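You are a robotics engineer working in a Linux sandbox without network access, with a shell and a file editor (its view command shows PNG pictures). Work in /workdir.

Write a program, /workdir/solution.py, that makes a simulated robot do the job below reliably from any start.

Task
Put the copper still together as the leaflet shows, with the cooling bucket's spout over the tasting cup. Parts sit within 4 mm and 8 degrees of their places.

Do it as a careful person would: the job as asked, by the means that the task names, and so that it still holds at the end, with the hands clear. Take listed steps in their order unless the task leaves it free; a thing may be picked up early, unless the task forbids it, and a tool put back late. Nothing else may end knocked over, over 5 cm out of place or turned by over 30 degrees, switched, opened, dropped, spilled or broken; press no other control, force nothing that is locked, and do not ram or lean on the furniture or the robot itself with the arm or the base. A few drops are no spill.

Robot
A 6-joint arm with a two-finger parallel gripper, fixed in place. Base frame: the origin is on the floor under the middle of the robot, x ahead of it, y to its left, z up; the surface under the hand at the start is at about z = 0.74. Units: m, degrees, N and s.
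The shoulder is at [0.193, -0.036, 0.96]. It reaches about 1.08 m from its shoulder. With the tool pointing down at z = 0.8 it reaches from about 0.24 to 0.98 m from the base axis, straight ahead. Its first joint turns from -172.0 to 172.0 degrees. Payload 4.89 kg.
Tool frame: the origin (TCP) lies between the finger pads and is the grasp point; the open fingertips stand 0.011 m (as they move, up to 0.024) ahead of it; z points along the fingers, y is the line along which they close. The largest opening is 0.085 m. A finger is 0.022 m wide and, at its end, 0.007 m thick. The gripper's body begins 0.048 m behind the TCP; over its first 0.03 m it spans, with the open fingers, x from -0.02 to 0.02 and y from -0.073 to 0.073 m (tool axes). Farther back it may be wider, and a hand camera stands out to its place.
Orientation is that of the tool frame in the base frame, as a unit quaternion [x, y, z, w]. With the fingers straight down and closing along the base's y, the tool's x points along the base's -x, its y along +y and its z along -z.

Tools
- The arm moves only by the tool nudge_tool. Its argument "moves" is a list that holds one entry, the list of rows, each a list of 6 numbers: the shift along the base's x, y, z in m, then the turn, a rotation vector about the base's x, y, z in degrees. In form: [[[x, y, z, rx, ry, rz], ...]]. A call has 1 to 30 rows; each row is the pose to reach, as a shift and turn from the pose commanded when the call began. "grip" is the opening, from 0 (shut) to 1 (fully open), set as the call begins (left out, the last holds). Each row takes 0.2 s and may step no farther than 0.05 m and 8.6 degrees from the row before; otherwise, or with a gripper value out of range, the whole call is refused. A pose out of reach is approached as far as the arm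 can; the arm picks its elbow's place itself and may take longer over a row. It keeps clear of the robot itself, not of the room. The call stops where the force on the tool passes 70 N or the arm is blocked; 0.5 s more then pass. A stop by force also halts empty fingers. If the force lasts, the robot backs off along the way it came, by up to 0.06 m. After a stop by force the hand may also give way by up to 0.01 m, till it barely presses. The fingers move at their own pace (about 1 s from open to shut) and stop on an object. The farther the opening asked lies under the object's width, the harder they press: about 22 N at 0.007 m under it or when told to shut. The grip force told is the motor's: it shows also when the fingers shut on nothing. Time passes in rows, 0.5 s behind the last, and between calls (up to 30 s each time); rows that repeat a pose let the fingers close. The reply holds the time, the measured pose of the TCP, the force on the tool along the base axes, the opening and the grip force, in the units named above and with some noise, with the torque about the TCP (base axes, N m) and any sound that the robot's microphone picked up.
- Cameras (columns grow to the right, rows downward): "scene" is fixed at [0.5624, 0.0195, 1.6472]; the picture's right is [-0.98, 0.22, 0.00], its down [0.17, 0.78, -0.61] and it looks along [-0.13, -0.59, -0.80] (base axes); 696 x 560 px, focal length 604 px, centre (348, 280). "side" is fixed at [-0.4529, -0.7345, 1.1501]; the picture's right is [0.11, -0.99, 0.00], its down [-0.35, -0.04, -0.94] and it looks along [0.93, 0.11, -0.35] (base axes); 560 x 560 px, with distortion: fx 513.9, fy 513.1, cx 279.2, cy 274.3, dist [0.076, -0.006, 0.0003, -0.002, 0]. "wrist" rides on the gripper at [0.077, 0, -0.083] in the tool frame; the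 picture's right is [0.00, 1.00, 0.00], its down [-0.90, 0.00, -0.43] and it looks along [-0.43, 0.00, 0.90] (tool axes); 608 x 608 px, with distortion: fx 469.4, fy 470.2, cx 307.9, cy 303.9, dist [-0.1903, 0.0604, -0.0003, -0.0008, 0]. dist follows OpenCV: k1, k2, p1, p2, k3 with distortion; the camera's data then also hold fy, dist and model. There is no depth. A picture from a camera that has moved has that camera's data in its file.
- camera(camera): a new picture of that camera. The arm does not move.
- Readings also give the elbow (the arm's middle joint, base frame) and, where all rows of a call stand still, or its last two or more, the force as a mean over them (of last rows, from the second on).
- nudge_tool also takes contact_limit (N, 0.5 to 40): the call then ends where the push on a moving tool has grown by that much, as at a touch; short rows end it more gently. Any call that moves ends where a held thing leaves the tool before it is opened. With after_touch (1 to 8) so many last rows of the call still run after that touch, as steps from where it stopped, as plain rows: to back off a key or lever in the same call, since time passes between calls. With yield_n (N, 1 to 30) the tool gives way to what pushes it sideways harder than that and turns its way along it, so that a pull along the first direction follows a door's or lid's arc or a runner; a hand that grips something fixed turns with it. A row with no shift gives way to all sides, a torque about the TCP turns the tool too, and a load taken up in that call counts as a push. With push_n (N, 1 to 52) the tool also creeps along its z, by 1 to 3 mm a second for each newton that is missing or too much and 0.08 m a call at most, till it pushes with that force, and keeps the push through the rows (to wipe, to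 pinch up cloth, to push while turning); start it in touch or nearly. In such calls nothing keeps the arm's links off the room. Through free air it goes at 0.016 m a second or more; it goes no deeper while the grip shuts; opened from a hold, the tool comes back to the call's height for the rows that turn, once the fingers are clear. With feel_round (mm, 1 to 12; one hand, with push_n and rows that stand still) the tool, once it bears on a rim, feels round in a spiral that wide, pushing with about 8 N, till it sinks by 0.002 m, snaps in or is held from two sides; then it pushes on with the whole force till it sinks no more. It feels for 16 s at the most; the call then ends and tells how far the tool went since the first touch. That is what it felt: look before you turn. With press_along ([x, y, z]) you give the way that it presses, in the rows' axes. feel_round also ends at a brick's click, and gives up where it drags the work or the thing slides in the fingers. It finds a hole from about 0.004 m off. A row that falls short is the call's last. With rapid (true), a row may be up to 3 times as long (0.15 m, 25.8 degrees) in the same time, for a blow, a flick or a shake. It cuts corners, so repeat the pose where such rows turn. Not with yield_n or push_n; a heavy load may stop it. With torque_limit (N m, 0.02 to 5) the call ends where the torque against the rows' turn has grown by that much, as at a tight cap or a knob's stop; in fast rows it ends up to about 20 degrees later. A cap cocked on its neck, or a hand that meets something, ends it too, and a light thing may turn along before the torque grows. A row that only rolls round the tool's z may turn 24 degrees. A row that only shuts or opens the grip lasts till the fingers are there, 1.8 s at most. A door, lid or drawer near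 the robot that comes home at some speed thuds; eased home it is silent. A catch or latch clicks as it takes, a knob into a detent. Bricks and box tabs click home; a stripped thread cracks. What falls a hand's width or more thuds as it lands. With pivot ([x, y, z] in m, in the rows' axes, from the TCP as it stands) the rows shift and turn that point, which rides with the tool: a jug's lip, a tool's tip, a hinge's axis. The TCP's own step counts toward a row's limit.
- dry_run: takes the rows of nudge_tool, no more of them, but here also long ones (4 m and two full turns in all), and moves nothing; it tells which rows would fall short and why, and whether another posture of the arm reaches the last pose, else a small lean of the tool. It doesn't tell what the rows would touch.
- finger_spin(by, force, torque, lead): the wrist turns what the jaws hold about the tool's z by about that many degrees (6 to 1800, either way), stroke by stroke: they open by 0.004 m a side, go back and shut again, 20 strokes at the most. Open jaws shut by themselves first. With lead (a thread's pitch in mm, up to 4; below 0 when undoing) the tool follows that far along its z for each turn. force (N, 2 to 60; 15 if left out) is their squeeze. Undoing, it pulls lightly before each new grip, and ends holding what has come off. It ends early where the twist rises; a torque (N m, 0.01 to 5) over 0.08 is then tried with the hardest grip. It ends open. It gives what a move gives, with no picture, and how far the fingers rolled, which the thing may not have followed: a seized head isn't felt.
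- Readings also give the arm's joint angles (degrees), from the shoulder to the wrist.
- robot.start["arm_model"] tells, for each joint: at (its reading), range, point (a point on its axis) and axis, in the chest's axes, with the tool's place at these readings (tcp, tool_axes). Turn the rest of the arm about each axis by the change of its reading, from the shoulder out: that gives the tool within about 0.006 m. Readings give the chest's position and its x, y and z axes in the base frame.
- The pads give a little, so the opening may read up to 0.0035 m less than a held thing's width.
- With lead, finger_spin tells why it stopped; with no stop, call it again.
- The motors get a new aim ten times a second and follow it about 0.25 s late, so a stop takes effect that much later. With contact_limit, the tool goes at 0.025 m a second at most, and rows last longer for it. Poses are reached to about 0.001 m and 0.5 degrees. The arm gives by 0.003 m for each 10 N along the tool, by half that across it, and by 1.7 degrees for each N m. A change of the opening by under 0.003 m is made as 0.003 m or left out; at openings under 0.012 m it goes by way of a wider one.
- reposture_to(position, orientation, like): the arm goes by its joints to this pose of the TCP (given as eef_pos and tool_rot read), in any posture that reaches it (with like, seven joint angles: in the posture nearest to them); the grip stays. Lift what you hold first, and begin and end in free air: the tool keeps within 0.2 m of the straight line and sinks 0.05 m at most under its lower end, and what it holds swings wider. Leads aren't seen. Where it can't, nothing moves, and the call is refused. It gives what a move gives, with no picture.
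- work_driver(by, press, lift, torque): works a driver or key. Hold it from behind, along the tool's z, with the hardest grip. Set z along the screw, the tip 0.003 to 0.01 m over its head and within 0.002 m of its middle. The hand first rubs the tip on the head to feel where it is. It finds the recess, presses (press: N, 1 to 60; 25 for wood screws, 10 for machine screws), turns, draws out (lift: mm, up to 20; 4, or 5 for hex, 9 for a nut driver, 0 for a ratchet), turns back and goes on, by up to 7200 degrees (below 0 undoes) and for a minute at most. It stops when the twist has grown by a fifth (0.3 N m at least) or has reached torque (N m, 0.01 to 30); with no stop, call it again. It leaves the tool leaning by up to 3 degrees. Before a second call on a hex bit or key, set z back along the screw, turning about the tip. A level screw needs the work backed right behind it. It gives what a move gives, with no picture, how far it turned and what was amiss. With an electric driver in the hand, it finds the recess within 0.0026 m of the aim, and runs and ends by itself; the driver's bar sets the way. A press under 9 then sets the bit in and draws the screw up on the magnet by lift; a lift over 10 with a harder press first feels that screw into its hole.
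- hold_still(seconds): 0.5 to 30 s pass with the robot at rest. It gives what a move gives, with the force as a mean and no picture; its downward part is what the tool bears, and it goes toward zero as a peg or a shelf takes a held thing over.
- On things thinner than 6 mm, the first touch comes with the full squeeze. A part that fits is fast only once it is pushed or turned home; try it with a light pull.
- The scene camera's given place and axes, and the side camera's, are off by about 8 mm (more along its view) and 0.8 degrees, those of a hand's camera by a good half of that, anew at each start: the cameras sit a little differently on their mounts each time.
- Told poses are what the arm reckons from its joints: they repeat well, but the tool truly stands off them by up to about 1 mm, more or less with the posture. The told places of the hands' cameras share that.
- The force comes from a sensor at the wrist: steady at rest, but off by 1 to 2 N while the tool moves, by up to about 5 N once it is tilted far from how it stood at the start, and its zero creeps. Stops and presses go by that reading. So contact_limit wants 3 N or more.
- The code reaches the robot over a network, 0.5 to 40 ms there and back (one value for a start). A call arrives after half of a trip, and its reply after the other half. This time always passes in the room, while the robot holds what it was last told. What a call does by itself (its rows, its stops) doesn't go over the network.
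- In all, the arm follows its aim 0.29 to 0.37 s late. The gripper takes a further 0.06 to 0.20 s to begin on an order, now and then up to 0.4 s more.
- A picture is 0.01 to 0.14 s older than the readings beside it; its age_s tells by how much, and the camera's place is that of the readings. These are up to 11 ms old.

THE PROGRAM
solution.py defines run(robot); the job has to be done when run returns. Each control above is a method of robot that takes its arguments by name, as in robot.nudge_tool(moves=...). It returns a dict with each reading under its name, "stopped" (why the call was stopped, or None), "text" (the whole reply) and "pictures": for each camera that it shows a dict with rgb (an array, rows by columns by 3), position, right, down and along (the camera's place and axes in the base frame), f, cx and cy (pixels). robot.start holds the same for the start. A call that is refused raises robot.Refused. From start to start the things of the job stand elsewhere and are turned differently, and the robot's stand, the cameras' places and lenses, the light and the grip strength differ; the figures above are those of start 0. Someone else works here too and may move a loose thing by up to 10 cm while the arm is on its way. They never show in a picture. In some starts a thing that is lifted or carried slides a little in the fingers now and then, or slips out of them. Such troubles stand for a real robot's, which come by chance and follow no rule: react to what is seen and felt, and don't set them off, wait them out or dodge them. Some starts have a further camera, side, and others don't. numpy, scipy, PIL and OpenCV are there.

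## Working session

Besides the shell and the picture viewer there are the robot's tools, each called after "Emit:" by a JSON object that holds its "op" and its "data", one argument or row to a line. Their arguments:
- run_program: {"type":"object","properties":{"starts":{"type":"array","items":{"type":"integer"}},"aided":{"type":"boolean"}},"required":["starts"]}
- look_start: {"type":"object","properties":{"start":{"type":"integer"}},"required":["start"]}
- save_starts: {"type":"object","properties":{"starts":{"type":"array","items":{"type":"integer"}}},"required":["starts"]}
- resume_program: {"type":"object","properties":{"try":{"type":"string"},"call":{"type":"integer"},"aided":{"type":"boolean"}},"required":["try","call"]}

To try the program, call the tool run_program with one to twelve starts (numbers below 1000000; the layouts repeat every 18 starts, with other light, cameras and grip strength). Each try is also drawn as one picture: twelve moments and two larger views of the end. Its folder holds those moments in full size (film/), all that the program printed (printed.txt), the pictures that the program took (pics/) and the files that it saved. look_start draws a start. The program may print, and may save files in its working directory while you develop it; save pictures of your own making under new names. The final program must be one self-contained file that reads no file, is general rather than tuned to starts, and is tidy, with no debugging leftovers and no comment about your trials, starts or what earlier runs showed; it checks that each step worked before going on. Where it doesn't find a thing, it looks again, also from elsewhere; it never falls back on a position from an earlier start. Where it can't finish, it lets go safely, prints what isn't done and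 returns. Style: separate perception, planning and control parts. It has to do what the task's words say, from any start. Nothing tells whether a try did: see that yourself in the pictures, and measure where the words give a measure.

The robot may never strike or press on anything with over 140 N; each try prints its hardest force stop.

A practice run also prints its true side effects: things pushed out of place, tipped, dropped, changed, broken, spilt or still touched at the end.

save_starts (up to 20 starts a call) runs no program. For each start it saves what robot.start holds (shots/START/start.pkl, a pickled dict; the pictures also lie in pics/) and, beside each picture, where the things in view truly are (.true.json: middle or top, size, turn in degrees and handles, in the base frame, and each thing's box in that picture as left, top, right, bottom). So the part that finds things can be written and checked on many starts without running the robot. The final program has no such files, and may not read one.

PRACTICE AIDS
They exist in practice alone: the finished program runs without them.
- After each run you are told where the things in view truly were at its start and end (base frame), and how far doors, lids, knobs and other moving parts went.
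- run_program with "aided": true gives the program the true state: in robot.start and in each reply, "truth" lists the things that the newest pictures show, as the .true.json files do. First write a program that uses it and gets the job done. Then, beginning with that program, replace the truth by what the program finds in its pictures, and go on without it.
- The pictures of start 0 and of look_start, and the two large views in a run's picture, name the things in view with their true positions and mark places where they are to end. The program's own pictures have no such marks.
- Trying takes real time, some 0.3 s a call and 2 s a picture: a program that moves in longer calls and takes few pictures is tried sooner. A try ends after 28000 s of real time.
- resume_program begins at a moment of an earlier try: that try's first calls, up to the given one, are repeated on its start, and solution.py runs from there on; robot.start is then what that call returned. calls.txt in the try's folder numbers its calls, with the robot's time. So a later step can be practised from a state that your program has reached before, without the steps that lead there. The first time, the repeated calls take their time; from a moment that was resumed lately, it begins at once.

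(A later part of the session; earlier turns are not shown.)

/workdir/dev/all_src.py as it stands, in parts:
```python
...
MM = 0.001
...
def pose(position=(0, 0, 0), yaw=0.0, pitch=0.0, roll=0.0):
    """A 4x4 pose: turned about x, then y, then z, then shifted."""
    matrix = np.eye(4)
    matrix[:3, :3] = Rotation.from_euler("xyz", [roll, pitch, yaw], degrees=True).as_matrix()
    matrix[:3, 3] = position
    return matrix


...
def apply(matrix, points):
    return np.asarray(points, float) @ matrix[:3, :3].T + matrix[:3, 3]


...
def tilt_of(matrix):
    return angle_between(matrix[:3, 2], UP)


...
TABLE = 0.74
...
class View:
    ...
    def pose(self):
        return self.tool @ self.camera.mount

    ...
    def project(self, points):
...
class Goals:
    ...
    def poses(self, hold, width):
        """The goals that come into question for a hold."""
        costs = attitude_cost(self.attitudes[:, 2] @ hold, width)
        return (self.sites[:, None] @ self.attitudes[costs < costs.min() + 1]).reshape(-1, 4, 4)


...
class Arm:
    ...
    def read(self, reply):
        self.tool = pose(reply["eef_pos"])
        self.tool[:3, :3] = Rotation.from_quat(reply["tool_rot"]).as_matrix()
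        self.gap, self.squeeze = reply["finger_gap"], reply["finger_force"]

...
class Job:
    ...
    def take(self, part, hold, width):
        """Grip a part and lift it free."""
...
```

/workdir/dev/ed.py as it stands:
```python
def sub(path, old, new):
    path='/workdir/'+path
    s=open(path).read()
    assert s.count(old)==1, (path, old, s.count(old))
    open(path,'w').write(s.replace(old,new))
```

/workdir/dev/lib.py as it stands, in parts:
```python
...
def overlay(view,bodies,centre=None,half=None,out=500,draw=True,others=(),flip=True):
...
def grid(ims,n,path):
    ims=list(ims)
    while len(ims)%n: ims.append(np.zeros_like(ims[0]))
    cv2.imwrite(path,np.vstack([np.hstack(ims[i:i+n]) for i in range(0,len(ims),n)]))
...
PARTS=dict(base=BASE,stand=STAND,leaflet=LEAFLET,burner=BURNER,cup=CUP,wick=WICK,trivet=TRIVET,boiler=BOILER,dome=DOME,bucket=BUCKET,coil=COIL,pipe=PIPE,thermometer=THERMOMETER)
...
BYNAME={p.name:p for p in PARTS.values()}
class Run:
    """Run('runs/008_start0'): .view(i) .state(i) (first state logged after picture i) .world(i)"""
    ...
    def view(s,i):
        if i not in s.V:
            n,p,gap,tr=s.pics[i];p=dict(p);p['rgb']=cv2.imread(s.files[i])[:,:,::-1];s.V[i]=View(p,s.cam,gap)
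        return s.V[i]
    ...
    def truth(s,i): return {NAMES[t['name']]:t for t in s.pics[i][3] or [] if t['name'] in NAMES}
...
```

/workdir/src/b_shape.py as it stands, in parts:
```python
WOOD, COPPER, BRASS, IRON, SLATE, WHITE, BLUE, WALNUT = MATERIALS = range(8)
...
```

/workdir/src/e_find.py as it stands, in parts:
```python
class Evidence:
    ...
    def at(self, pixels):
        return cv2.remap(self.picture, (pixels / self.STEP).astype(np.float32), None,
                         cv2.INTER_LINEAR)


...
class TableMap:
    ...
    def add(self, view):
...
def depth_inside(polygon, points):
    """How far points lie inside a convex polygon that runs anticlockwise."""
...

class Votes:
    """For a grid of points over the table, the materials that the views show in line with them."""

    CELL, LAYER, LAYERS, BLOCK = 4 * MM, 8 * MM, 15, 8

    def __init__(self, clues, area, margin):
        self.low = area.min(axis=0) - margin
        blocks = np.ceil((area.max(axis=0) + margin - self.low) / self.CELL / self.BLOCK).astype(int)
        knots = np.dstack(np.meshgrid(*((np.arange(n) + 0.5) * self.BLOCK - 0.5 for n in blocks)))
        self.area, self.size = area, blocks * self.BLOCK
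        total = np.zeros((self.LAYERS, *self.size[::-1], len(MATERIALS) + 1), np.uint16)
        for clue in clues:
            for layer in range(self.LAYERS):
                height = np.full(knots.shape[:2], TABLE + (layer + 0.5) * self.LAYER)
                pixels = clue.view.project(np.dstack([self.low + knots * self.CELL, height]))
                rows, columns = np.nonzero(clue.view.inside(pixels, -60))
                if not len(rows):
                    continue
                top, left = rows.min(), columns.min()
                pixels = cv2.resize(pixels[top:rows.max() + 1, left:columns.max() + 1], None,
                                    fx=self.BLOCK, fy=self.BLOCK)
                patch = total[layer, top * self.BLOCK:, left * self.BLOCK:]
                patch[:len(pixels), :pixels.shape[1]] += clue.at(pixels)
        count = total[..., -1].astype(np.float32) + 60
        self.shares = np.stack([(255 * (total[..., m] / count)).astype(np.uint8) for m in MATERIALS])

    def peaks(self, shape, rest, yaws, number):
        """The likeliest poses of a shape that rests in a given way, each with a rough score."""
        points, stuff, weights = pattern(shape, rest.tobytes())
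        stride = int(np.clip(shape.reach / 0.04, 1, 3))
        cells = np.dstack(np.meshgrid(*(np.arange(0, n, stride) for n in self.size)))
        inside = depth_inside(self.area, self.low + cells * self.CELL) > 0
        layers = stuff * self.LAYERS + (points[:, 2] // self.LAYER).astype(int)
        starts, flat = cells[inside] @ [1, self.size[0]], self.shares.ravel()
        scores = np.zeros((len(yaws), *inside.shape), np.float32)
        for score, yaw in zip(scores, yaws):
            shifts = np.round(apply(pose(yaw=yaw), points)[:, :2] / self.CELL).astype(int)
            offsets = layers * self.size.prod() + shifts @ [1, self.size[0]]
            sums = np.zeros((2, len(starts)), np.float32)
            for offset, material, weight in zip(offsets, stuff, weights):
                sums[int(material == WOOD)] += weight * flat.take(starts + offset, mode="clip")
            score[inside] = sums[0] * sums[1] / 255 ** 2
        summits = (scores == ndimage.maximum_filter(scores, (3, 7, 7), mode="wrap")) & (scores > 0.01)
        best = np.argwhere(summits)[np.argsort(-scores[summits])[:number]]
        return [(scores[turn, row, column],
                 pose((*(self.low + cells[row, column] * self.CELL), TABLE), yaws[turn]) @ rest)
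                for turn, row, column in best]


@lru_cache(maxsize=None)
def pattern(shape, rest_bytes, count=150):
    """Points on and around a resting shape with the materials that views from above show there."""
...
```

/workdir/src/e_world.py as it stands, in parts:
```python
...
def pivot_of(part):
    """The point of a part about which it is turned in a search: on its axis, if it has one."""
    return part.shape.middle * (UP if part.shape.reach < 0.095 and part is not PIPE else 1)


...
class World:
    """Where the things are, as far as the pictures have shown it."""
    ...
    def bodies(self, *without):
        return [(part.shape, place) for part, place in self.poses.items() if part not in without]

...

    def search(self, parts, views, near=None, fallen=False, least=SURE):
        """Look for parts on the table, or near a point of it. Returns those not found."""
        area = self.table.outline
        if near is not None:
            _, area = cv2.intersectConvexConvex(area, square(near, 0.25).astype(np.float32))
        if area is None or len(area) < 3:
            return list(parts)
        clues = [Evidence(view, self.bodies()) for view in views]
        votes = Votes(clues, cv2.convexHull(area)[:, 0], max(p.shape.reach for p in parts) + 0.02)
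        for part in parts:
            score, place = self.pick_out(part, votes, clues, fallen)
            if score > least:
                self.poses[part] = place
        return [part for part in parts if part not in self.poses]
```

```bash
cd /workdir && python3 - <<'EOF'
exec(open('/workdir/dev/ed.py').read())
s=open('/workdir/src/e_find.py').read()
a=s.index('class Votes:');b=s.index('@lru_cache(maxsize=None)\ndef pattern')
s=s[:a]+'''class Votes:
    """For a grid of points over the table, the materials that the views show in line with them.

    Things are sought on the table and, up to a given height, on top of others.
    """

    CELL, LAYER, LAYERS, BLOCK = 4 * MM, 8 * MM, 15, 8

    def __init__(self, clues, area, margin, height):
        self.lifts = range(0, 1 + int(height / self.LAYER), 2)
        self.area, self.low = area, area.min(axis=0) - margin
        blocks = np.ceil((area.max(axis=0) + margin - self.low) / self.CELL / self.BLOCK).astype(int)
        knots = np.dstack(np.meshgrid(*((np.arange(n) + 0.5) * self.BLOCK - 0.5 for n in blocks)))
        self.size, self.layers = blocks * self.BLOCK, self.LAYERS + self.lifts[-1]
        total = np.zeros((self.layers, *self.size[::-1], len(MATERIALS) + 1), np.uint16)
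        for clue, layer in product(clues, range(self.layers)):
            level = np.full(knots.shape[:2], TABLE + (layer + 0.5) * self.LAYER)
            pixels = clue.view.project(np.dstack([self.low + knots * self.CELL, level]))
            rows, columns = np.nonzero(clue.view.inside(pixels, -60))
            if len(rows):
                top, left = rows.min(), columns.min()
                pixels = cv2.resize(pixels[top:rows.max() + 1, left:columns.max() + 1], None,
                                    fx=self.BLOCK, fy=self.BLOCK)
                patch = total[layer, top * self.BLOCK:, left * self.BLOCK:]
                patch[:len(pixels), :pixels.shape[1]] += clue.at(pixels)
        count = total[..., -1].astype(np.float32) + 60
        self.shares = np.stack([(255 * (total[..., m] / count)).astype(np.uint8) for m in MATERIALS])

    def peaks(self, shape, rest, yaws, number):
        """The likeliest poses of a shape that rests in a given way, each with a rough score."""
        points, stuff, weights = pattern(shape, rest.tobytes())
        stride, plane = int(np.clip(shape.reach / 0.04, 1, 3)), self.size.prod()
        cells = np.dstack(np.meshgrid(*(np.arange(0, n, stride) for n in self.size)))
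        inside = depth_inside(self.area, self.low + cells * self.CELL) > 0
        layers = stuff * self.layers + (points[:, 2] // self.LAYER).astype(int)
        starts = np.add.outer(plane * np.array(self.lifts), cells[inside] @ [1, self.size[0]])
        scores = np.zeros((len(yaws), len(self.lifts), *inside.shape), np.float32)
        for score, yaw in zip(scores, yaws):
            shifts = np.round(apply(pose(yaw=yaw), points)[:, :2] / self.CELL).astype(int)
            offsets = layers * plane + shifts @ [1, self.size[0]]
            sums = np.zeros((2, *starts.shape), np.float32)
            for offset, material, weight in zip(offsets, stuff, weights):
                sums[int(material == WOOD)] += weight * self.shares.take(starts + offset, mode="clip")
            score[:, inside] = sums[0] * sums[1] / 255 ** 2
        summits = scores == ndimage.maximum_filter(scores, (3, 3, 7, 7), mode=("wrap", *["nearest"] * 3))
        summits &= scores > 0.01
        return [(scores[turn, lift, row, column],
                 pose((*(self.low + cells[row, column] * self.CELL),
                       TABLE + self.lifts[lift] * self.LAYER), yaws[turn]) @ rest)
                for turn, lift, row, column
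                in np.argwhere(summits)[np.argsort(-scores[summits])[:number]]]


'''+s[b:]
open('/workdir/src/e_find.py','w').write(s)
sub('src/e_world.py','''    def search(self, parts, views, near=None, fallen=False, least=SURE):
        """Look for parts on the table, or near a point of it. Returns those not found."""
''','''    def search(self, parts, views, near=None, fallen=False, least=SURE, height=0.0):
        """Look for parts on the table, or near a point and up to a height. Returns those not found."""
''')
sub('src/e_world.py','''max(p.shape.reach for p in parts) + 0.02)''','''max(p.shape.reach for p in parts) + 0.02,
                      height)''')
EOF
cat > dev/t9.py <<'EOF'
# t9.py RUN PART i0 n height: repeat a search on logged pictures
exec(open('/workdir/dev/lib.py').read())
r=Run(sys.argv[1]);p=PARTS[sys.argv[2]];i0,n=int(sys.argv[3]),int(sys.argv[4])
w=World();st=[x for x in r.states if x[1]<=i0][-1];w.poses={BYNAME[k]:m for k,m in st[3].items()};w.poses.pop(p,None)
for i in range(16): w.table.add(r.view(i))
V=[r.view(i) for i in range(i0,i0+n)];t=[r.truth(i).get(sys.argv[2]) for i in range(i0,i0+n)];t=[x for x in t if x][-1]
print('truth',t['centre'],t.get('tilt'))
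_a=World.attempt
def att(s,*a,**k):
    x=_a(s,*a,**k);print(f'   {x[0]:.2f} start',np.round(apply(a[1],pivot_of(p)),3),f'{tilt_of(a[1]):.0f} ->',np.round(apply(x[1],pivot_of(p)),3),f'{tilt_of(x[1]):.0f}');return x
World.attempt=att
t0=time.time();print(w.search([p],V,np.array(t['centre'])+0.03,True,0.2,float(sys.argv[5])),time.time()-t0)
if p in w.poses: grid([overlay(v,[(p.shape,w.poses[p])],out=400,others=w.bodies(p)) for v in V],3,'/workdir/dev/o.png')
EOF
python3 dev/t9.py 018_start11 boiler 61 3 0.13
```

```text
truth [0.571, -0.123, 0.883] 15
   0.24 start [ 0.581 -0.12   0.87 ] 180 -> [ 0.579 -0.119  0.87 ] 180
   0.36 start [ 0.58  -0.119  0.852] 155 -> [ 0.58  -0.117  0.851] 153
   0.28 start [ 0.573 -0.133  0.867] 121 -> [ 0.571 -0.132  0.867] 121
   0.23 start [ 0.574 -0.132  0.855] 102 -> [ 0.576 -0.135  0.857] 101
   0.45 start [ 0.577 -0.123  0.886] 0 -> [ 0.575 -0.123  0.886] 0
   0.51 start [ 0.577 -0.122  0.881] 3 -> [ 0.575 -0.123  0.883] 5
   0.25 start [ 0.577 -0.115  0.867] 121 -> [ 0.574 -0.117  0.867] 121
   0.28 start [ 0.577 -0.115  0.857] 117 -> [ 0.577 -0.111  0.859] 109
   0.27 start [ 0.589 -0.119  0.867] 121 -> [ 0.587 -0.116  0.867] 121
   0.30 start [ 0.589 -0.119  0.857] 116 -> [ 0.587 -0.114  0.859] 117
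   0.13 start [ 0.588 -0.12   0.806] 0 -> [ 0.585 -0.121  0.806] 0
   0.20 start [ 0.587 -0.123  0.851] 40 -> [ 0.583 -0.122  0.853] 49
   0.08 start [ 0.582 -0.091  0.803] 121 -> [ 0.584 -0.088  0.803] 121
   0.13 start [ 0.578 -0.108  0.83 ] 152 -> [ 0.577 -0.111  0.833] 152
   0.05 start [ 0.504 -0.288  0.79 ] 0 -> [ 0.501 -0.294  0.79 ] 0
   0.00 start [ 0.496 -0.297  0.747] 23 -> [ 0.496 -0.303  0.75 ] 38
   0.05 start [ 0.535 -0.194  0.806] 0 -> [ 0.533 -0.188  0.806] 0
   0.09 start [ 0.552 -0.176  0.826] 21 -> [ 0.551 -0.175  0.829] 21
   0.05 start [ 0.517 -0.248  0.79 ] 180 -> [ 0.52  -0.248  0.79 ] 180
   0.00 start [ 0.516 -0.238  0.768] 162 -> [ 0.517 -0.236  0.757] 168
[] 11.286046743392944
```

```bash
cd /workdir && ls src dev && wc -l src/*
```

```text
dev:
all_src.py
c_a.png
c_b.png
close5.pkl
collect.py
d1.py
d2.py
debug.py
dims.py
dropcollect.py
ed.py
explore_head.py
fstat.py
gmm.py
hand.py
hstat.py
inject.py
l.png
l_all.png
lg.sh
lib.py
m1.py
m2.pkl
m2.py
m2b.pkl
m2c.pkl
m2c.py
m3.py
m4.py
mast.py
mk.sh
o.png
p1.py
p2.py
probe1.py
rests19.txt
sh2.py
sh3.py
sheet.py
sheet0.png
sheet1.png
sheet2.png
show.py
t1.py
t2.py
t3.py
t4.py
t5.py
t6.py
t7.py
t7a.txt
t7b.txt
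t8.py
t9.py
util.py
v1.py
v2.py
v3.py
v4.py
v5.py

src:
a_head.py
b_shape.py
c_kit.py
d_view.py
e_find.py
e_world.py
f_kin.py
g_plan.py
h_arm.py
i_job.py
   113 src/a_head.py
   195 src/b_shape.py
   226 src/c_kit.py
   247 src/d_view.py
   228 src/e_find.py
   217 src/e_world.py
   122 src/f_kin.py
   417 src/g_plan.py
    79 src/h_arm.py
   378 src/i_job.py
  2222 total
```

```bash
cd /workdir && cat src/i_job*
```

```text
class Job:
    """The assembly, step by step."""

    MOVES_PER_STEP = 30
    TRIES_PER_HOLD = 4
    SURVEYS = (((0.36, 0.58, 0.80), 0), ((0.3, 0.47, 0.69), 15))

    def __init__(self, robot):
        self.arm, self.world, self.load = Arm(robot), World(), None
        self.planner = Planner(self.arm.kinematics, self.world)
        self.world.table.add(View(robot.start["pictures"]["wrist"], self.arm.camera, self.arm.gap))

    # ---- Getting about ----

    def route(self, goal):
        route = self.planner.space().route(self.arm.tool, goal, self.arm.gap,
                                           self.load and self.load.points())
        if route is None:
            raise Mishap("there is no free way")
        return route

    def travel(self, goal):
        self.arm.travel(self.route(goal))

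    def back_off(self, distance=0.1):
        """Draw the empty hand back along its fingers, as far as it has room."""
        arm, space = self.arm, self.planner.space()
        least, goal = min(space.room(arm.tool, arm.gap), TIGHT) - 2 * MM, None
        for step in np.linspace(0.01, distance, 10):
            tool = backed(arm.tool, step)
            if space.room(tool, arm.gap) < least or np.isinf(arm.kinematics.strain(tool)):
                break
            goal = tool
        if goal is not None:
            arm.line(goal)

    # ---- Looking ----

    def look(self):
        """A picture. Empty fingers open for it; of a load it tells how that sits in them."""
        arm, load = self.arm, self.load
        if load is None:
            if arm.gap < OPEN - 5 * MM and self.planner.space().room(arm.tool, OPEN) > 0.01:
                arm.grip(OPEN)
            return arm.look()
        self.check_grip()
        view = arm.look()
        score, place = find_in_hand(load.part.shape, load.place(view.tool), view,
                                    self.world.around(view.tool))
        if score > 0.2:
            load.hold = inverse(place) @ view.tool
        view.hand.append((load.part.shape, load.place(view.tool)))
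        return view

    def visit(self, tool):
        """The pictures from a tool pose: one, or none if the arm doesn't get there."""
        try:
            self.travel(tool)
        except Mishap:
            if self.load is not None:
                self.check_grip()
            return []
        return [self.look()]

    def survey(self, rings, pitch):
        """Pictures from above of the whole table, whose outline grows with them."""
        kinematics, table, space = self.arm.kinematics, self.world.table, self.planner.space()
        stations = [tool for tool in survey_stations(kinematics, rings, pitch)
                    if space.room(tool, OPEN) > 0.025]
        views = []
        while True:
            here = kinematics.posture(self.arm.tool)
            efforts = {index: kinematics.effort(here, kinematics.posture(tool))
                       for index, tool in enumerate(stations) if not views
                       or depth_inside(table.outline, apply(tool, (-0.08, 0, 0.3))) > -0.08}
            if not efforts:
                return views
            for view in self.visit(stations.pop(min(efforts, key=efforts.get))):
                views.append(view)
                table.add(view)

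    def look_round(self, part, place, distance, count, known=()):
        """Pictures of a part's place from other sides than those of the known views."""
        targets = apply(place, spread_sample(part.shape.skin, 60)[:, :3])
        tools = self.planner.space().viewpoints(
            targets, distance, count, self.world.bodies(part), [view.eye for view in known],
            self.arm.gap if self.load else OPEN, self.load and self.load.points())
        return [view for tool in tools for view in self.visit(tool)]

    def look_closely(self, part, count, known=()):
        return self.look_round(part, self.world.poses[part],
                               min(0.19 + 1.3 * part.shape.reach, 0.36), count, known)

    def take_stock(self):
        """Find all the things on the table, and the hand camera's true mount."""
        world, camera, views = self.world, self.arm.camera, []
        for rings, pitch in self.SURVEYS:
            views += self.survey(rings, pitch)
            if not world.search([BASE], views, least=0.25):
                break
        else:
            raise Stuck("the base is not to be seen")
        world.poses[BASE], = calibrate(camera, world.bodies(), views, (12, 8, 5, 3, 2, 1.5, 1))
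        missing = world.search([LEAFLET, STAND], views, least=0.3)
        missing += world.search(LARGEST_FIRST, views)
        near = self.look_round(BASE, world.poses[BASE], 0.33, 5)
        if not world.follow(BASE, near):
            self.relocate(BASE)
            views, near = [], self.look_round(BASE, world.poses[BASE], 0.33, 5)
        world.poses[BASE], = calibrate(camera, [(BASE.shape, world.poses[BASE])], views + near,
                                       (3, 2, 1.5, 1, 1))
        for part in missing:
            self.find(part)
        self.review(near)

    def sweeps(self, part, last):
        """Sets of pictures in which to look for a part: under its last place, then everywhere."""
        if last is not None:
            last, views = shifted(last, (TABLE - last[2, 3]) * UP), []
            for _ in range(2):
                views += self.look_round(part, last, 0.42, 3, views)
                yield views, apply(last, part.shape.middle)
        for rings, pitch in self.SURVEYS:
            yield self.survey(rings, pitch), None

    def find(self, part, last=None):
        """Look for a thing, however it lies, till it is found. Returns the last sweep's pictures."""
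        world, views = self.world, []
        for views, near in self.sweeps(part, last):
            if not world.search([part], views, near, fallen=part in STEPS, least=0.2):
                close = self.look_closely(part, 3)
                if world.examine(part, close) if part in STEPS else world.follow(part, close):
                    break
                world.forget(part)
        return views

    def relocate(self, part):
        """Look for a thing that isn't where it was."""
        world = self.world
        before = world.forget(part)
        self.find(part, before)
        if part is BASE:
            found, world.poses[BASE] = world.forget(BASE), before
            if found is None:
                raise Stuck("the base is not to be seen")
            world.move(BASE, found)

    def confirm(self, part):
        """Look at a part from several sides, and note whether it is in its seat."""
        world, views = self.world, [self.look()]
        for count in (1, 2):
            views += self.look_closely(part, count, views)
            world.follow(BASE, views)
            if world.sits(part, views):
                world.seated.add(part)
                return
        world.seated.discard(part)
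        if not world.examine(part, views):
            self.relocate(part)
        elif world.in_seat(part, world.poses[part]):
            world.seated.add(part)

    def review(self, views):
        """Check the things that the views show. Returns whether one wasn't where it had been."""
        world, moved = self.world, False
        for part in (BASE, STAND, LEAFLET, *STEPS):
            wanted = self.load is None or part is BASE or part in world.seated
            if wanted and world.misses(part, views):
                (self.confirm if part in world.seated else self.relocate)(part)
                moved = True
        return moved

    def check_still(self):
        """Look at the still from all round, and strike off what no longer sits."""
        world = self.world
        views = self.look_round(BOILER, shifted(world.poses[BASE], 0.08 * UP), 0.36, 4)
        self.review(views)
        world.follow(BASE, views)
        for part in STEPS:
            if part in world.seated and world.shows(part, views) and not world.sits(part, views):
                self.confirm(part)

    # ---- Taking a part ----

    def watch(self, part, hold, view):
        """Check that a part which the hand nears, and the things around it, are where they were."""
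        world, planned = self.world, self.world.poses[part] @ hold
        if not world.follow(part, [view]):
            self.back_off()
            self.relocate(part)
            raise Mishap(f"the {part.name} wasn't there")
        if apart(world.poses[part] @ hold, planned) > 0.02 or self.review([view]):
            raise Mishap("something has been moved")

    def reach_for(self, part, hold, width):
        """Bring the open fingers round a part, looking at it on the way."""
        world, arm = self.world, self.arm
        self.travel(backed(world.poses[part] @ hold, APPROACH[-1]))
        self.watch(part, hold, self.look())
        arm.grip(width + PLAY)
        arm.line(backed(world.poses[part] @ hold, APPROACH[2]))
        self.watch(part, hold, arm.look())
        arm.line(backed(world.poses[part] @ hold, APPROACH[2] - 5 * MM))
        tool = world.poses[part] @ hold
        if arm.feel(tool, 3 * MM, 4) and apart(arm.tool, tool) > 2.5 * MM:
            self.back_off()
            self.relocate(part)
            raise Mishap(f"the fingers met something at the {part.name}")

    def take(self, part, hold, width):
        """Grip a part and lift it free."""
        arm = self.arm
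        self.reach_for(part, hold, width)
        arm.grip(width - 15 * MM)
        start, place = arm.tool, self.world.forget(part)
        self.load = Load(part, inverse(place) @ start, width, tilt_of(place))
        self.check_grip()
        lift = self.planner.space().way_out(start, arm.gap, self.load.points(),
                                            rise_from(part, place))
        if arm.feel(shifted(start, lift), 4 * MM, 15):
            self.check_grip()
            arm.feel(start, 2 * MM, 25)
            self.release()
            self.relocate(part)
            raise Mishap(f"the {part.name} was caught on something")
        self.look()

    def holding(self):
        load, arm = self.load, self.arm
        return arm.squeeze > 6 and max(load.width - 11 * MM, MM) < arm.gap < load.width + 7 * MM

    def check_grip(self):
        if not self.holding():
            raise Mishap(f"the {self.load.part.name} is not in the fingers")

    # ---- Leaving a part ----

    def aim(self):
        """Look at the load and its seat. Returns the tool pose that seats it with the least turn."""
        world, load, view = self.world, self.load, self.look()
        for thing in dict.fromkeys((BASE, *hosts(load.part))):
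            world.follow(thing, [view], limit=0.6 * MM)
        seat, period = world.seat(load.part), load.part.period
        turn = yaw_of(load.place(view.tool)) - yaw_of(seat)
        return seat @ pose(yaw=period * round(turn / period) if period else turn) @ load.hold

    def lower(self, tool):
        """Go down gently to about a tool pose, till the load rests."""
        if not self.arm.feel(shifted(tool, 2.5 * MM * UP), 1.5 * MM, 4):
            self.arm.feel(shifted(tool, -5 * MM * UP), 0.6 * MM, 3)

    def seat(self):
        """Put the load into its seat. Returns False, still holding it, if its hold doesn't suit."""
        arm, load, part = self.arm, self.load, self.load.part
        goal = self.planner.choose_seat(load, arm.tool)
        if goal is None:
            return False
        load.tries += 1
        above = shifted(goal, hover_over(part) * UP)
        arm.travel(self.route(above @ load.hold)[:-1])
        if self.review([self.look()]):
            raise Mishap("something has been moved")
        self.travel(above @ load.hold)
        for height in (8 * MM, 4 * MM):
            tool = self.aim()
            if self.planner.space().room(tool, arm.gap) < 0:
                raise Mishap(f"the {part.name} has turned in the fingers")
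            arm.line(shifted(tool, (part.depth * MM + height) * UP))
        self.lower(tool)
        height = load.place(self.look().tool)[2, 3] - goal[2, 3]
        if height > np.clip(part.depth / 2, 3.5, 6) * MM:
            arm.line(shifted(arm.tool, (hover_over(part) - height) * UP))
            raise Mishap(f"the {part.name} caught on the rim of its seat")
        self.release()
        self.confirm(part)
        return True

    def set_down(self):
        """Leave the load at a free place on the table, as near to upright as its hold allows."""
        arm, load = self.arm, self.load
        goal = self.planner.choose_rest(load, arm.tool)
        if goal is None:
            raise Stuck(f"there is no way to set the {load.part.name} down")
        self.travel(shifted(goal @ load.hold, HOVER * UP))
        self.look()
        if self.planner.space().room(goal @ load.hold, arm.gap) < 0:
            raise Mishap(f"the {load.part.name} has turned in the fingers")
        arm.line(shifted(goal @ load.hold, 8 * MM * UP))
        self.lower(goal @ load.hold)
        self.release()
        if not self.world.examine(load.part, self.look_closely(load.part, 2)):
            self.relocate(load.part)

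    def release(self):
        self.check_grip()
        arm, load = self.arm, self.load
        self.world.poses[load.part], self.load = load.place(arm.tool), None
        arm.grip(load.width + PLAY)
        self.back_off()

    # ---- The whole job ----

    def recover(self):
        """Learn where a part that has left the fingers has gone, and whether it hit the still."""
        arm, world, load = self.arm, self.world, self.load
        self.load, last, seat = None, load.place(arm.tool), world.seat(load.part)
        arm.grip(load.width + PLAY)
        self.back_off(0.06)
        if load.tries and np.linalg.norm(last[:2, 3] - seat[:2, 3]) < 0.02:
            world.poses[load.part] = seat
            self.confirm(load.part)
        else:
            self.review(self.find(load.part, last))
        if world.seated and np.linalg.norm(last[:2, 3] - world.poses[BASE][:2, 3]) < 0.25:
            self.check_still()

    def fetch(self, part):
        """Take the part whose turn it is, or first one that is in its way."""
        if part not in self.world.poses:
            self.find(part)
        if part not in self.world.poses:
            raise Stuck(f"the {part.name} is not to be seen")
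        choice = self.planner.choose_hold(part)
        if choice is None:
            raise Stuck(f"there is no way to take the {part.name}")
        self.take(*choice)

    def advance(self, part):
        """Make the next move toward seating a part."""
        load = self.load
        if load is None:
            self.fetch(part)
        elif not self.holding():
            self.recover()
        elif load.part is not part or load.tries >= self.TRIES_PER_HOLD or not self.seat():
            self.set_down()
        elif self.world.next_part() is None:
            self.check_still()

    def assemble(self):
        self.take_stock()
        moves = dict.fromkeys(STEPS, 0)
        while part := self.world.next_part():
            moves[part] += 1
            if moves[part] > self.MOVES_PER_STEP:
                raise Stuck(f"the {part.name} didn't go into its seat")
            try:
                self.advance(part)
            except Mishap as mishap:
                print(f"Step {STEPS.index(part) + 1}: {mishap}.")

    def unload(self):
        """Leave a part that is still in the hand at a free place."""
        if self.load is not None and self.holding():
            self.set_down()

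    def stand_clear(self):
        """Draw the hand away. What it still holds is first lowered till it rests."""
        arm, kinematics = self.arm, self.arm.kinematics
        if self.load is not None and self.holding():
            lowest = apply(arm.tool, self.load.points())[:, 2].min()
            arm.feel(shifted(arm.tool, (TABLE - lowest - 5 * MM) * UP), 2 * MM, 4)
            self.release()
        self.load, here, space = None, kinematics.posture(arm.tool), self.planner.space()
        stations = [tool for tool in survey_stations(kinematics, (0.36,), 0)
                    if space.distance(tool[None, :3, 3], 0.15) >= 0.15]
        self.travel(min(stations, key=lambda tool: kinematics.effort(here, kinematics.posture(tool))))


def run(robot):
    job = Job(robot)
    for stage in (job.assemble, job.unload, job.stand_clear):
        try:
            stage()
        except Exception as reason:  # Whatever ends a stage, the later ones leave things safe.
            print(f"Stopped: {reason}.")
    left = [part.name for part in STEPS if part not in job.world.seated]
    print(f"Not in place: {', '.join(left)}." if left else "The still is assembled.")
```

```bash
cd /workdir && cat src/e_world*
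```

```text
def steadiness(shape, down, angle):
    """How much a shape's centre rises, at the least, as it is tipped from resting on one side."""
    points = shape.cloud - shape.skin[:, :3].mean(axis=0)
    first, second = perpendiculars(down)
    tipped = unit([down + np.tan(np.radians(angle)) * (x * first + y * second)
                   for x, y, _ in map(direction, range(0, 360, 15))])
    return (points @ tipped.T).max(axis=0).min() - (points @ down).max()


@lru_cache(maxsize=None)
def rests(part):
    """The ways in which a part can rest on the table, upright first, as poses about its middle."""
    shape = part.shape
    faces = ConvexHull(shape.cloud - shape.skin[:, :3].mean(axis=0)).equations
    found = [-UP]
    for down in faces[np.argsort(-faces[:, 3]), :3]:
        alike = np.array([pose(yaw=angle)[:3, :3] @ down for angle in range(0, 360, part.period or 10)])
        if (np.max(alike @ np.array(found).T) < np.cos(np.radians(25))
                and steadiness(shape, down, 8) > -0.1 * MM):
            found.append(down)
    poses = []
    for down in found:
        turn = pose(roll=180) if down[2] > 0.999 else twisted(
            np.eye(4), np.r_[0, 0, 0, turn_between(down, -UP)], np.zeros(3))
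        middle = apply(turn, pivot_of(part))
        poses.append(shifted(turn, (-middle[0], -middle[1], -apply(turn, shape.cloud)[:, 2].min())))
    return poses


def pivot_of(part):
    """The point of a part about which it is turned in a search: on its axis, if it has one."""
    return part.shape.middle * (UP if part.shape.reach < 0.095 and part is not PIPE else 1)


def hosts(part):
    return (DOME, COIL) if part is PIPE else (part.host,)


def square(centre, half):
    return np.asarray(centre)[:2] + half * np.array([(-1, -1), (1, -1), (1, 1), (-1, 1)])


class World:
    """Where the things are, as far as the pictures have shown it."""

    SURE = 0.42

    def __init__(self):
        self.poses, self.seated, self.table = {}, set(), TableMap()

    def bodies(self, *without):
        return [(part.shape, place) for part, place in self.poses.items() if part not in without]

    def around(self, place, *without):
        """The bodies that are near enough to a place to hide it or be seen behind it."""
        return [(shape, other) for shape, other in self.bodies(*without)
                if np.linalg.norm(apply(other, shape.middle) - place[:3, 3]) < shape.reach + 0.3]

    def move(self, part, place):
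        """Set a thing's pose. The base takes along the parts that are seated on it."""
        for other in self.seated if part is BASE else ():
            self.poses[other] = place @ inverse(self.poses[BASE]) @ self.poses[other]
        self.poses[part] = place

    def forget(self, part):
        """Strike a thing off as no longer where it was. Returns that pose, if there is one."""
        self.seated.discard(part)
        return self.poses.pop(part, None)

    def next_part(self):
        return next((part for part in STEPS if part not in self.seated), None)

    def topmost(self, part):
        """The seated part that has to come off before a part can be got at, or else that part."""
        return next((self.topmost(other) for other in COVERS.get(part, ()) if other in self.seated),
                    part)

    def ideal(self, part):
        """The pose that a part has in a still without play."""
        if part is BASE:
            return self.poses[BASE]
        return self.ideal(part.host) @ pose(np.array(part.seat) * MM)

    def seat(self, part):
        """The pose for a part: in its host, and as near to the ideal as the play allows."""
        ideal, seat, points = self.ideal(part), np.array(part.seat) * MM, []
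        for host in hosts(part):
            due = apply(self.ideal(host), seat)[:2]
            point = apply(self.poses[host], seat)[:2] if host in self.seated else due
            offset = due - point
            points.append(point + unit(offset) * min(0.6 * np.linalg.norm(offset), 0.8 * MM))
        if part is PIPE:
            span = points[1] - points[0]
            start = (points[0] + points[1] - PIPE_SPAN * MM * unit(span)) / 2
            return pose((*start, ideal[2, 3]), heading(span))
        return pose((*points[0], ideal[2, 3]), yaw_of(ideal))

    def in_seat(self, part, place):
        seat = self.seat(part)
        turn = wrap(yaw_of(place) - yaw_of(seat), part.period) if part.period > 90 else 0.0
        return (np.linalg.norm(place[:3, 3] - seat[:3, 3]) < 3 * MM
                and abs(turn) < 5 and tilt_of(place) < 4)

    def rate(self, part, place, views):
        return likeness(part.shape, place, views, self.around(place, part))

    def refine(self, part, place, views, freedom=None, spreads=(4, 2.5, 1.5, 1.0, 0.7)):
        """Fit a part to the views; by default it may slide and turn as it does on a table."""
        if freedom is None:
            freedom = SLIDE_AND_TURN if part.period or tilt_of(place) > 10 else SLIDE
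        return fit(part.shape, place, views, freedom, self.around(place, part), spreads)

    def follow(self, part, views, limit=np.inf):
        """Whether a thing is about where it was. If so, its pose is updated, by a limit at most."""
        before = self.poses[part]
        place = self.refine(part, before, views)
        found = (self.rate(part, place, views) or 0.0) > self.SURE
        if found:
            self.move(part, blend(before, place, min(1.0, limit / (apart(before, place) + 1e-9))))
        return found

    def shows(self, part, views):
        """Whether one of the views would show enough of a thing that is where it is thought to be."""
        place = self.poses[part]
        points = apply(place, spread_sample(part.shape.skin, 40)[:, :3])
        others, enough = self.around(place, part), 0.3 if part is BASE else 0.7
        return any(view.sees(points, others).mean() > enough for view in views)

    def misses(self, part, views):
        """Whether the views show that a thing is not where it was thought to be."""
        if part not in self.poses or not self.shows(part, views):
            return False
        score = self.rate(part, self.poses[part], views)
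        return score is not None and score < 0.15 and not self.follow(part, views)

    def sits(self, part, views):
        """Whether the views show a part level in its seat. If so, its pose is set there."""
        seat = self.seat(part)
        turn = wrap(yaw_of(self.poses[part]) - yaw_of(seat), part.period) if part.period else 0.0
        level = self.refine(part, seat @ pose(yaw=turn), views)
        free = self.refine(part, level, views, ANY_WAY, (6, 4, 2.5, 1.5, 1.0, 0.7))
        score, rival = (self.rate(part, place, views) or 0.0 for place in (level, free))
        found = score > max(self.SURE, 0.85 * rival) and self.in_seat(part, level)
        if found:
            self.poses[part] = level
        return found

    def attempt(self, part, start, views, freedom=None, spreads=(4, 2, 1)):
        """A fit of a part from a starting pose, with its score."""
        place = self.refine(part, start, views, freedom, spreads=spreads)
        sunk = apply(place, part.shape.cloud)[:, 2].min() < TABLE - 3 * MM
        return 0.0 if sunk else self.rate(part, place, views) or 0.0, place

    def examine(self, part, views):
        """Fit a part in whatever way it leans or is turned over. Returns whether it is there."""
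        shape, place, pivot = part.shape, self.poses[part], pivot_of(part)
        clues = [Evidence(view, self.around(place, part)) for view in views]
        starts = [place, place @ pose(pivot, roll=180) @ pose(-pivot)]
        if part in (BUCKET, COIL, TRIVET):
            spin = np.array([0, 0, 0, 0, 0, np.radians(part.period / 2)])
            starts = [align(shape, start, clues, spin, pivot, start[:3, :3]) for start in starts]
        starts += [align(shape, start, clues, np.array([0.012, 0.012, 0.02, 0.5, 0.5, 0.5]), pivot)
                   for start in (place, *starts)]
        score, free = best_of(self.attempt(part, start, views, ANY_WAY, (6, 4, 2.5, 1.5, 1.0, 0.7))
                              for start in starts)
        resting, settled = self.attempt(part, place, views, spreads=(4, 2.5, 1.5, 1.0, 0.7))
        self.poses[part] = settled if resting > 0.95 * score else free
        return max(score, resting) > self.SURE

    def pick_out(self, part, votes, clues, fallen=False):
        """The best of the poses that the votes suggest for a part, with its score."""
        shape, pivot, large = part.shape, pivot_of(part), part.shape.reach > 0.12
        ways = rests(part) if fallen else rests(part)[:1]
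        if part is PIPE:
            ways = [shifted(ways[0], 12 * MM * UP), *ways[1:]]
        guesses = []
        for rest in ways:
            on_end = abs(rest[2, 2]) > 0.99
            spins = on_end and part in (BUCKET, COIL)
            period = 1 if spins else part.period or 1 if on_end else 360
            peaks = votes.peaks(shape, rest, range(0, period, 6 if large else 12), 4)
            guesses += [(score, place, np.radians(part.period / 2) if spins else 0.15)
                        for score, place in peaks]
        options = [(0.0, None)]
        for _, place, turn in sorted(guesses, key=lambda guess: -guess[0])[:10 if fallen else 4]:
            views = [clue.view for clue in clues if clue.view.inside(
                clue.view.project(apply(place, shape.middle)), -600 * shape.reach)]
            level = align(shape, place, clues, np.array([0.012, 0.012, 0, 0, 0, turn]), pivot)
            options.append(self.attempt(part, level, views,
                                        spreads=(8, 5, 3, 2, 1) if large else (4, 2, 1)))
            if not large and 0.05 < options[-1][0] < 0.7 > best_of(options)[0]:
                lean = 0.5 * fallen
                raised = align(shape, level, clues, np.array([0.01, 0.01, 0.025, lean, lean, lean]),
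                               pivot)
                score, raised = self.attempt(part, raised, views, ANY_WAY)
                options.append((score - 0.1, raised))
            if best_of(options)[0] > 0.72 and not large and not fallen:
                break
        return best_of(options)

    def search(self, parts, views, near=None, fallen=False, least=SURE, height=0.0):
        """Look for parts on the table, or near a point and up to a height. Returns those not found."""
        area = self.table.outline
        if near is not None:
            _, area = cv2.intersectConvexConvex(area, square(near, 0.25).astype(np.float32))
        if area is None or len(area) < 3:
            return list(parts)
        clues = [Evidence(view, self.bodies()) for view in views]
        votes = Votes(clues, cv2.convexHull(area)[:, 0], max(p.shape.reach for p in parts) + 0.02,
                      height)
        for part in parts:
            score, place = self.pick_out(part, votes, clues, fallen)
            if score > least:
                self.poses[part] = place
        return [part for part in parts if part not in self.poses]
```

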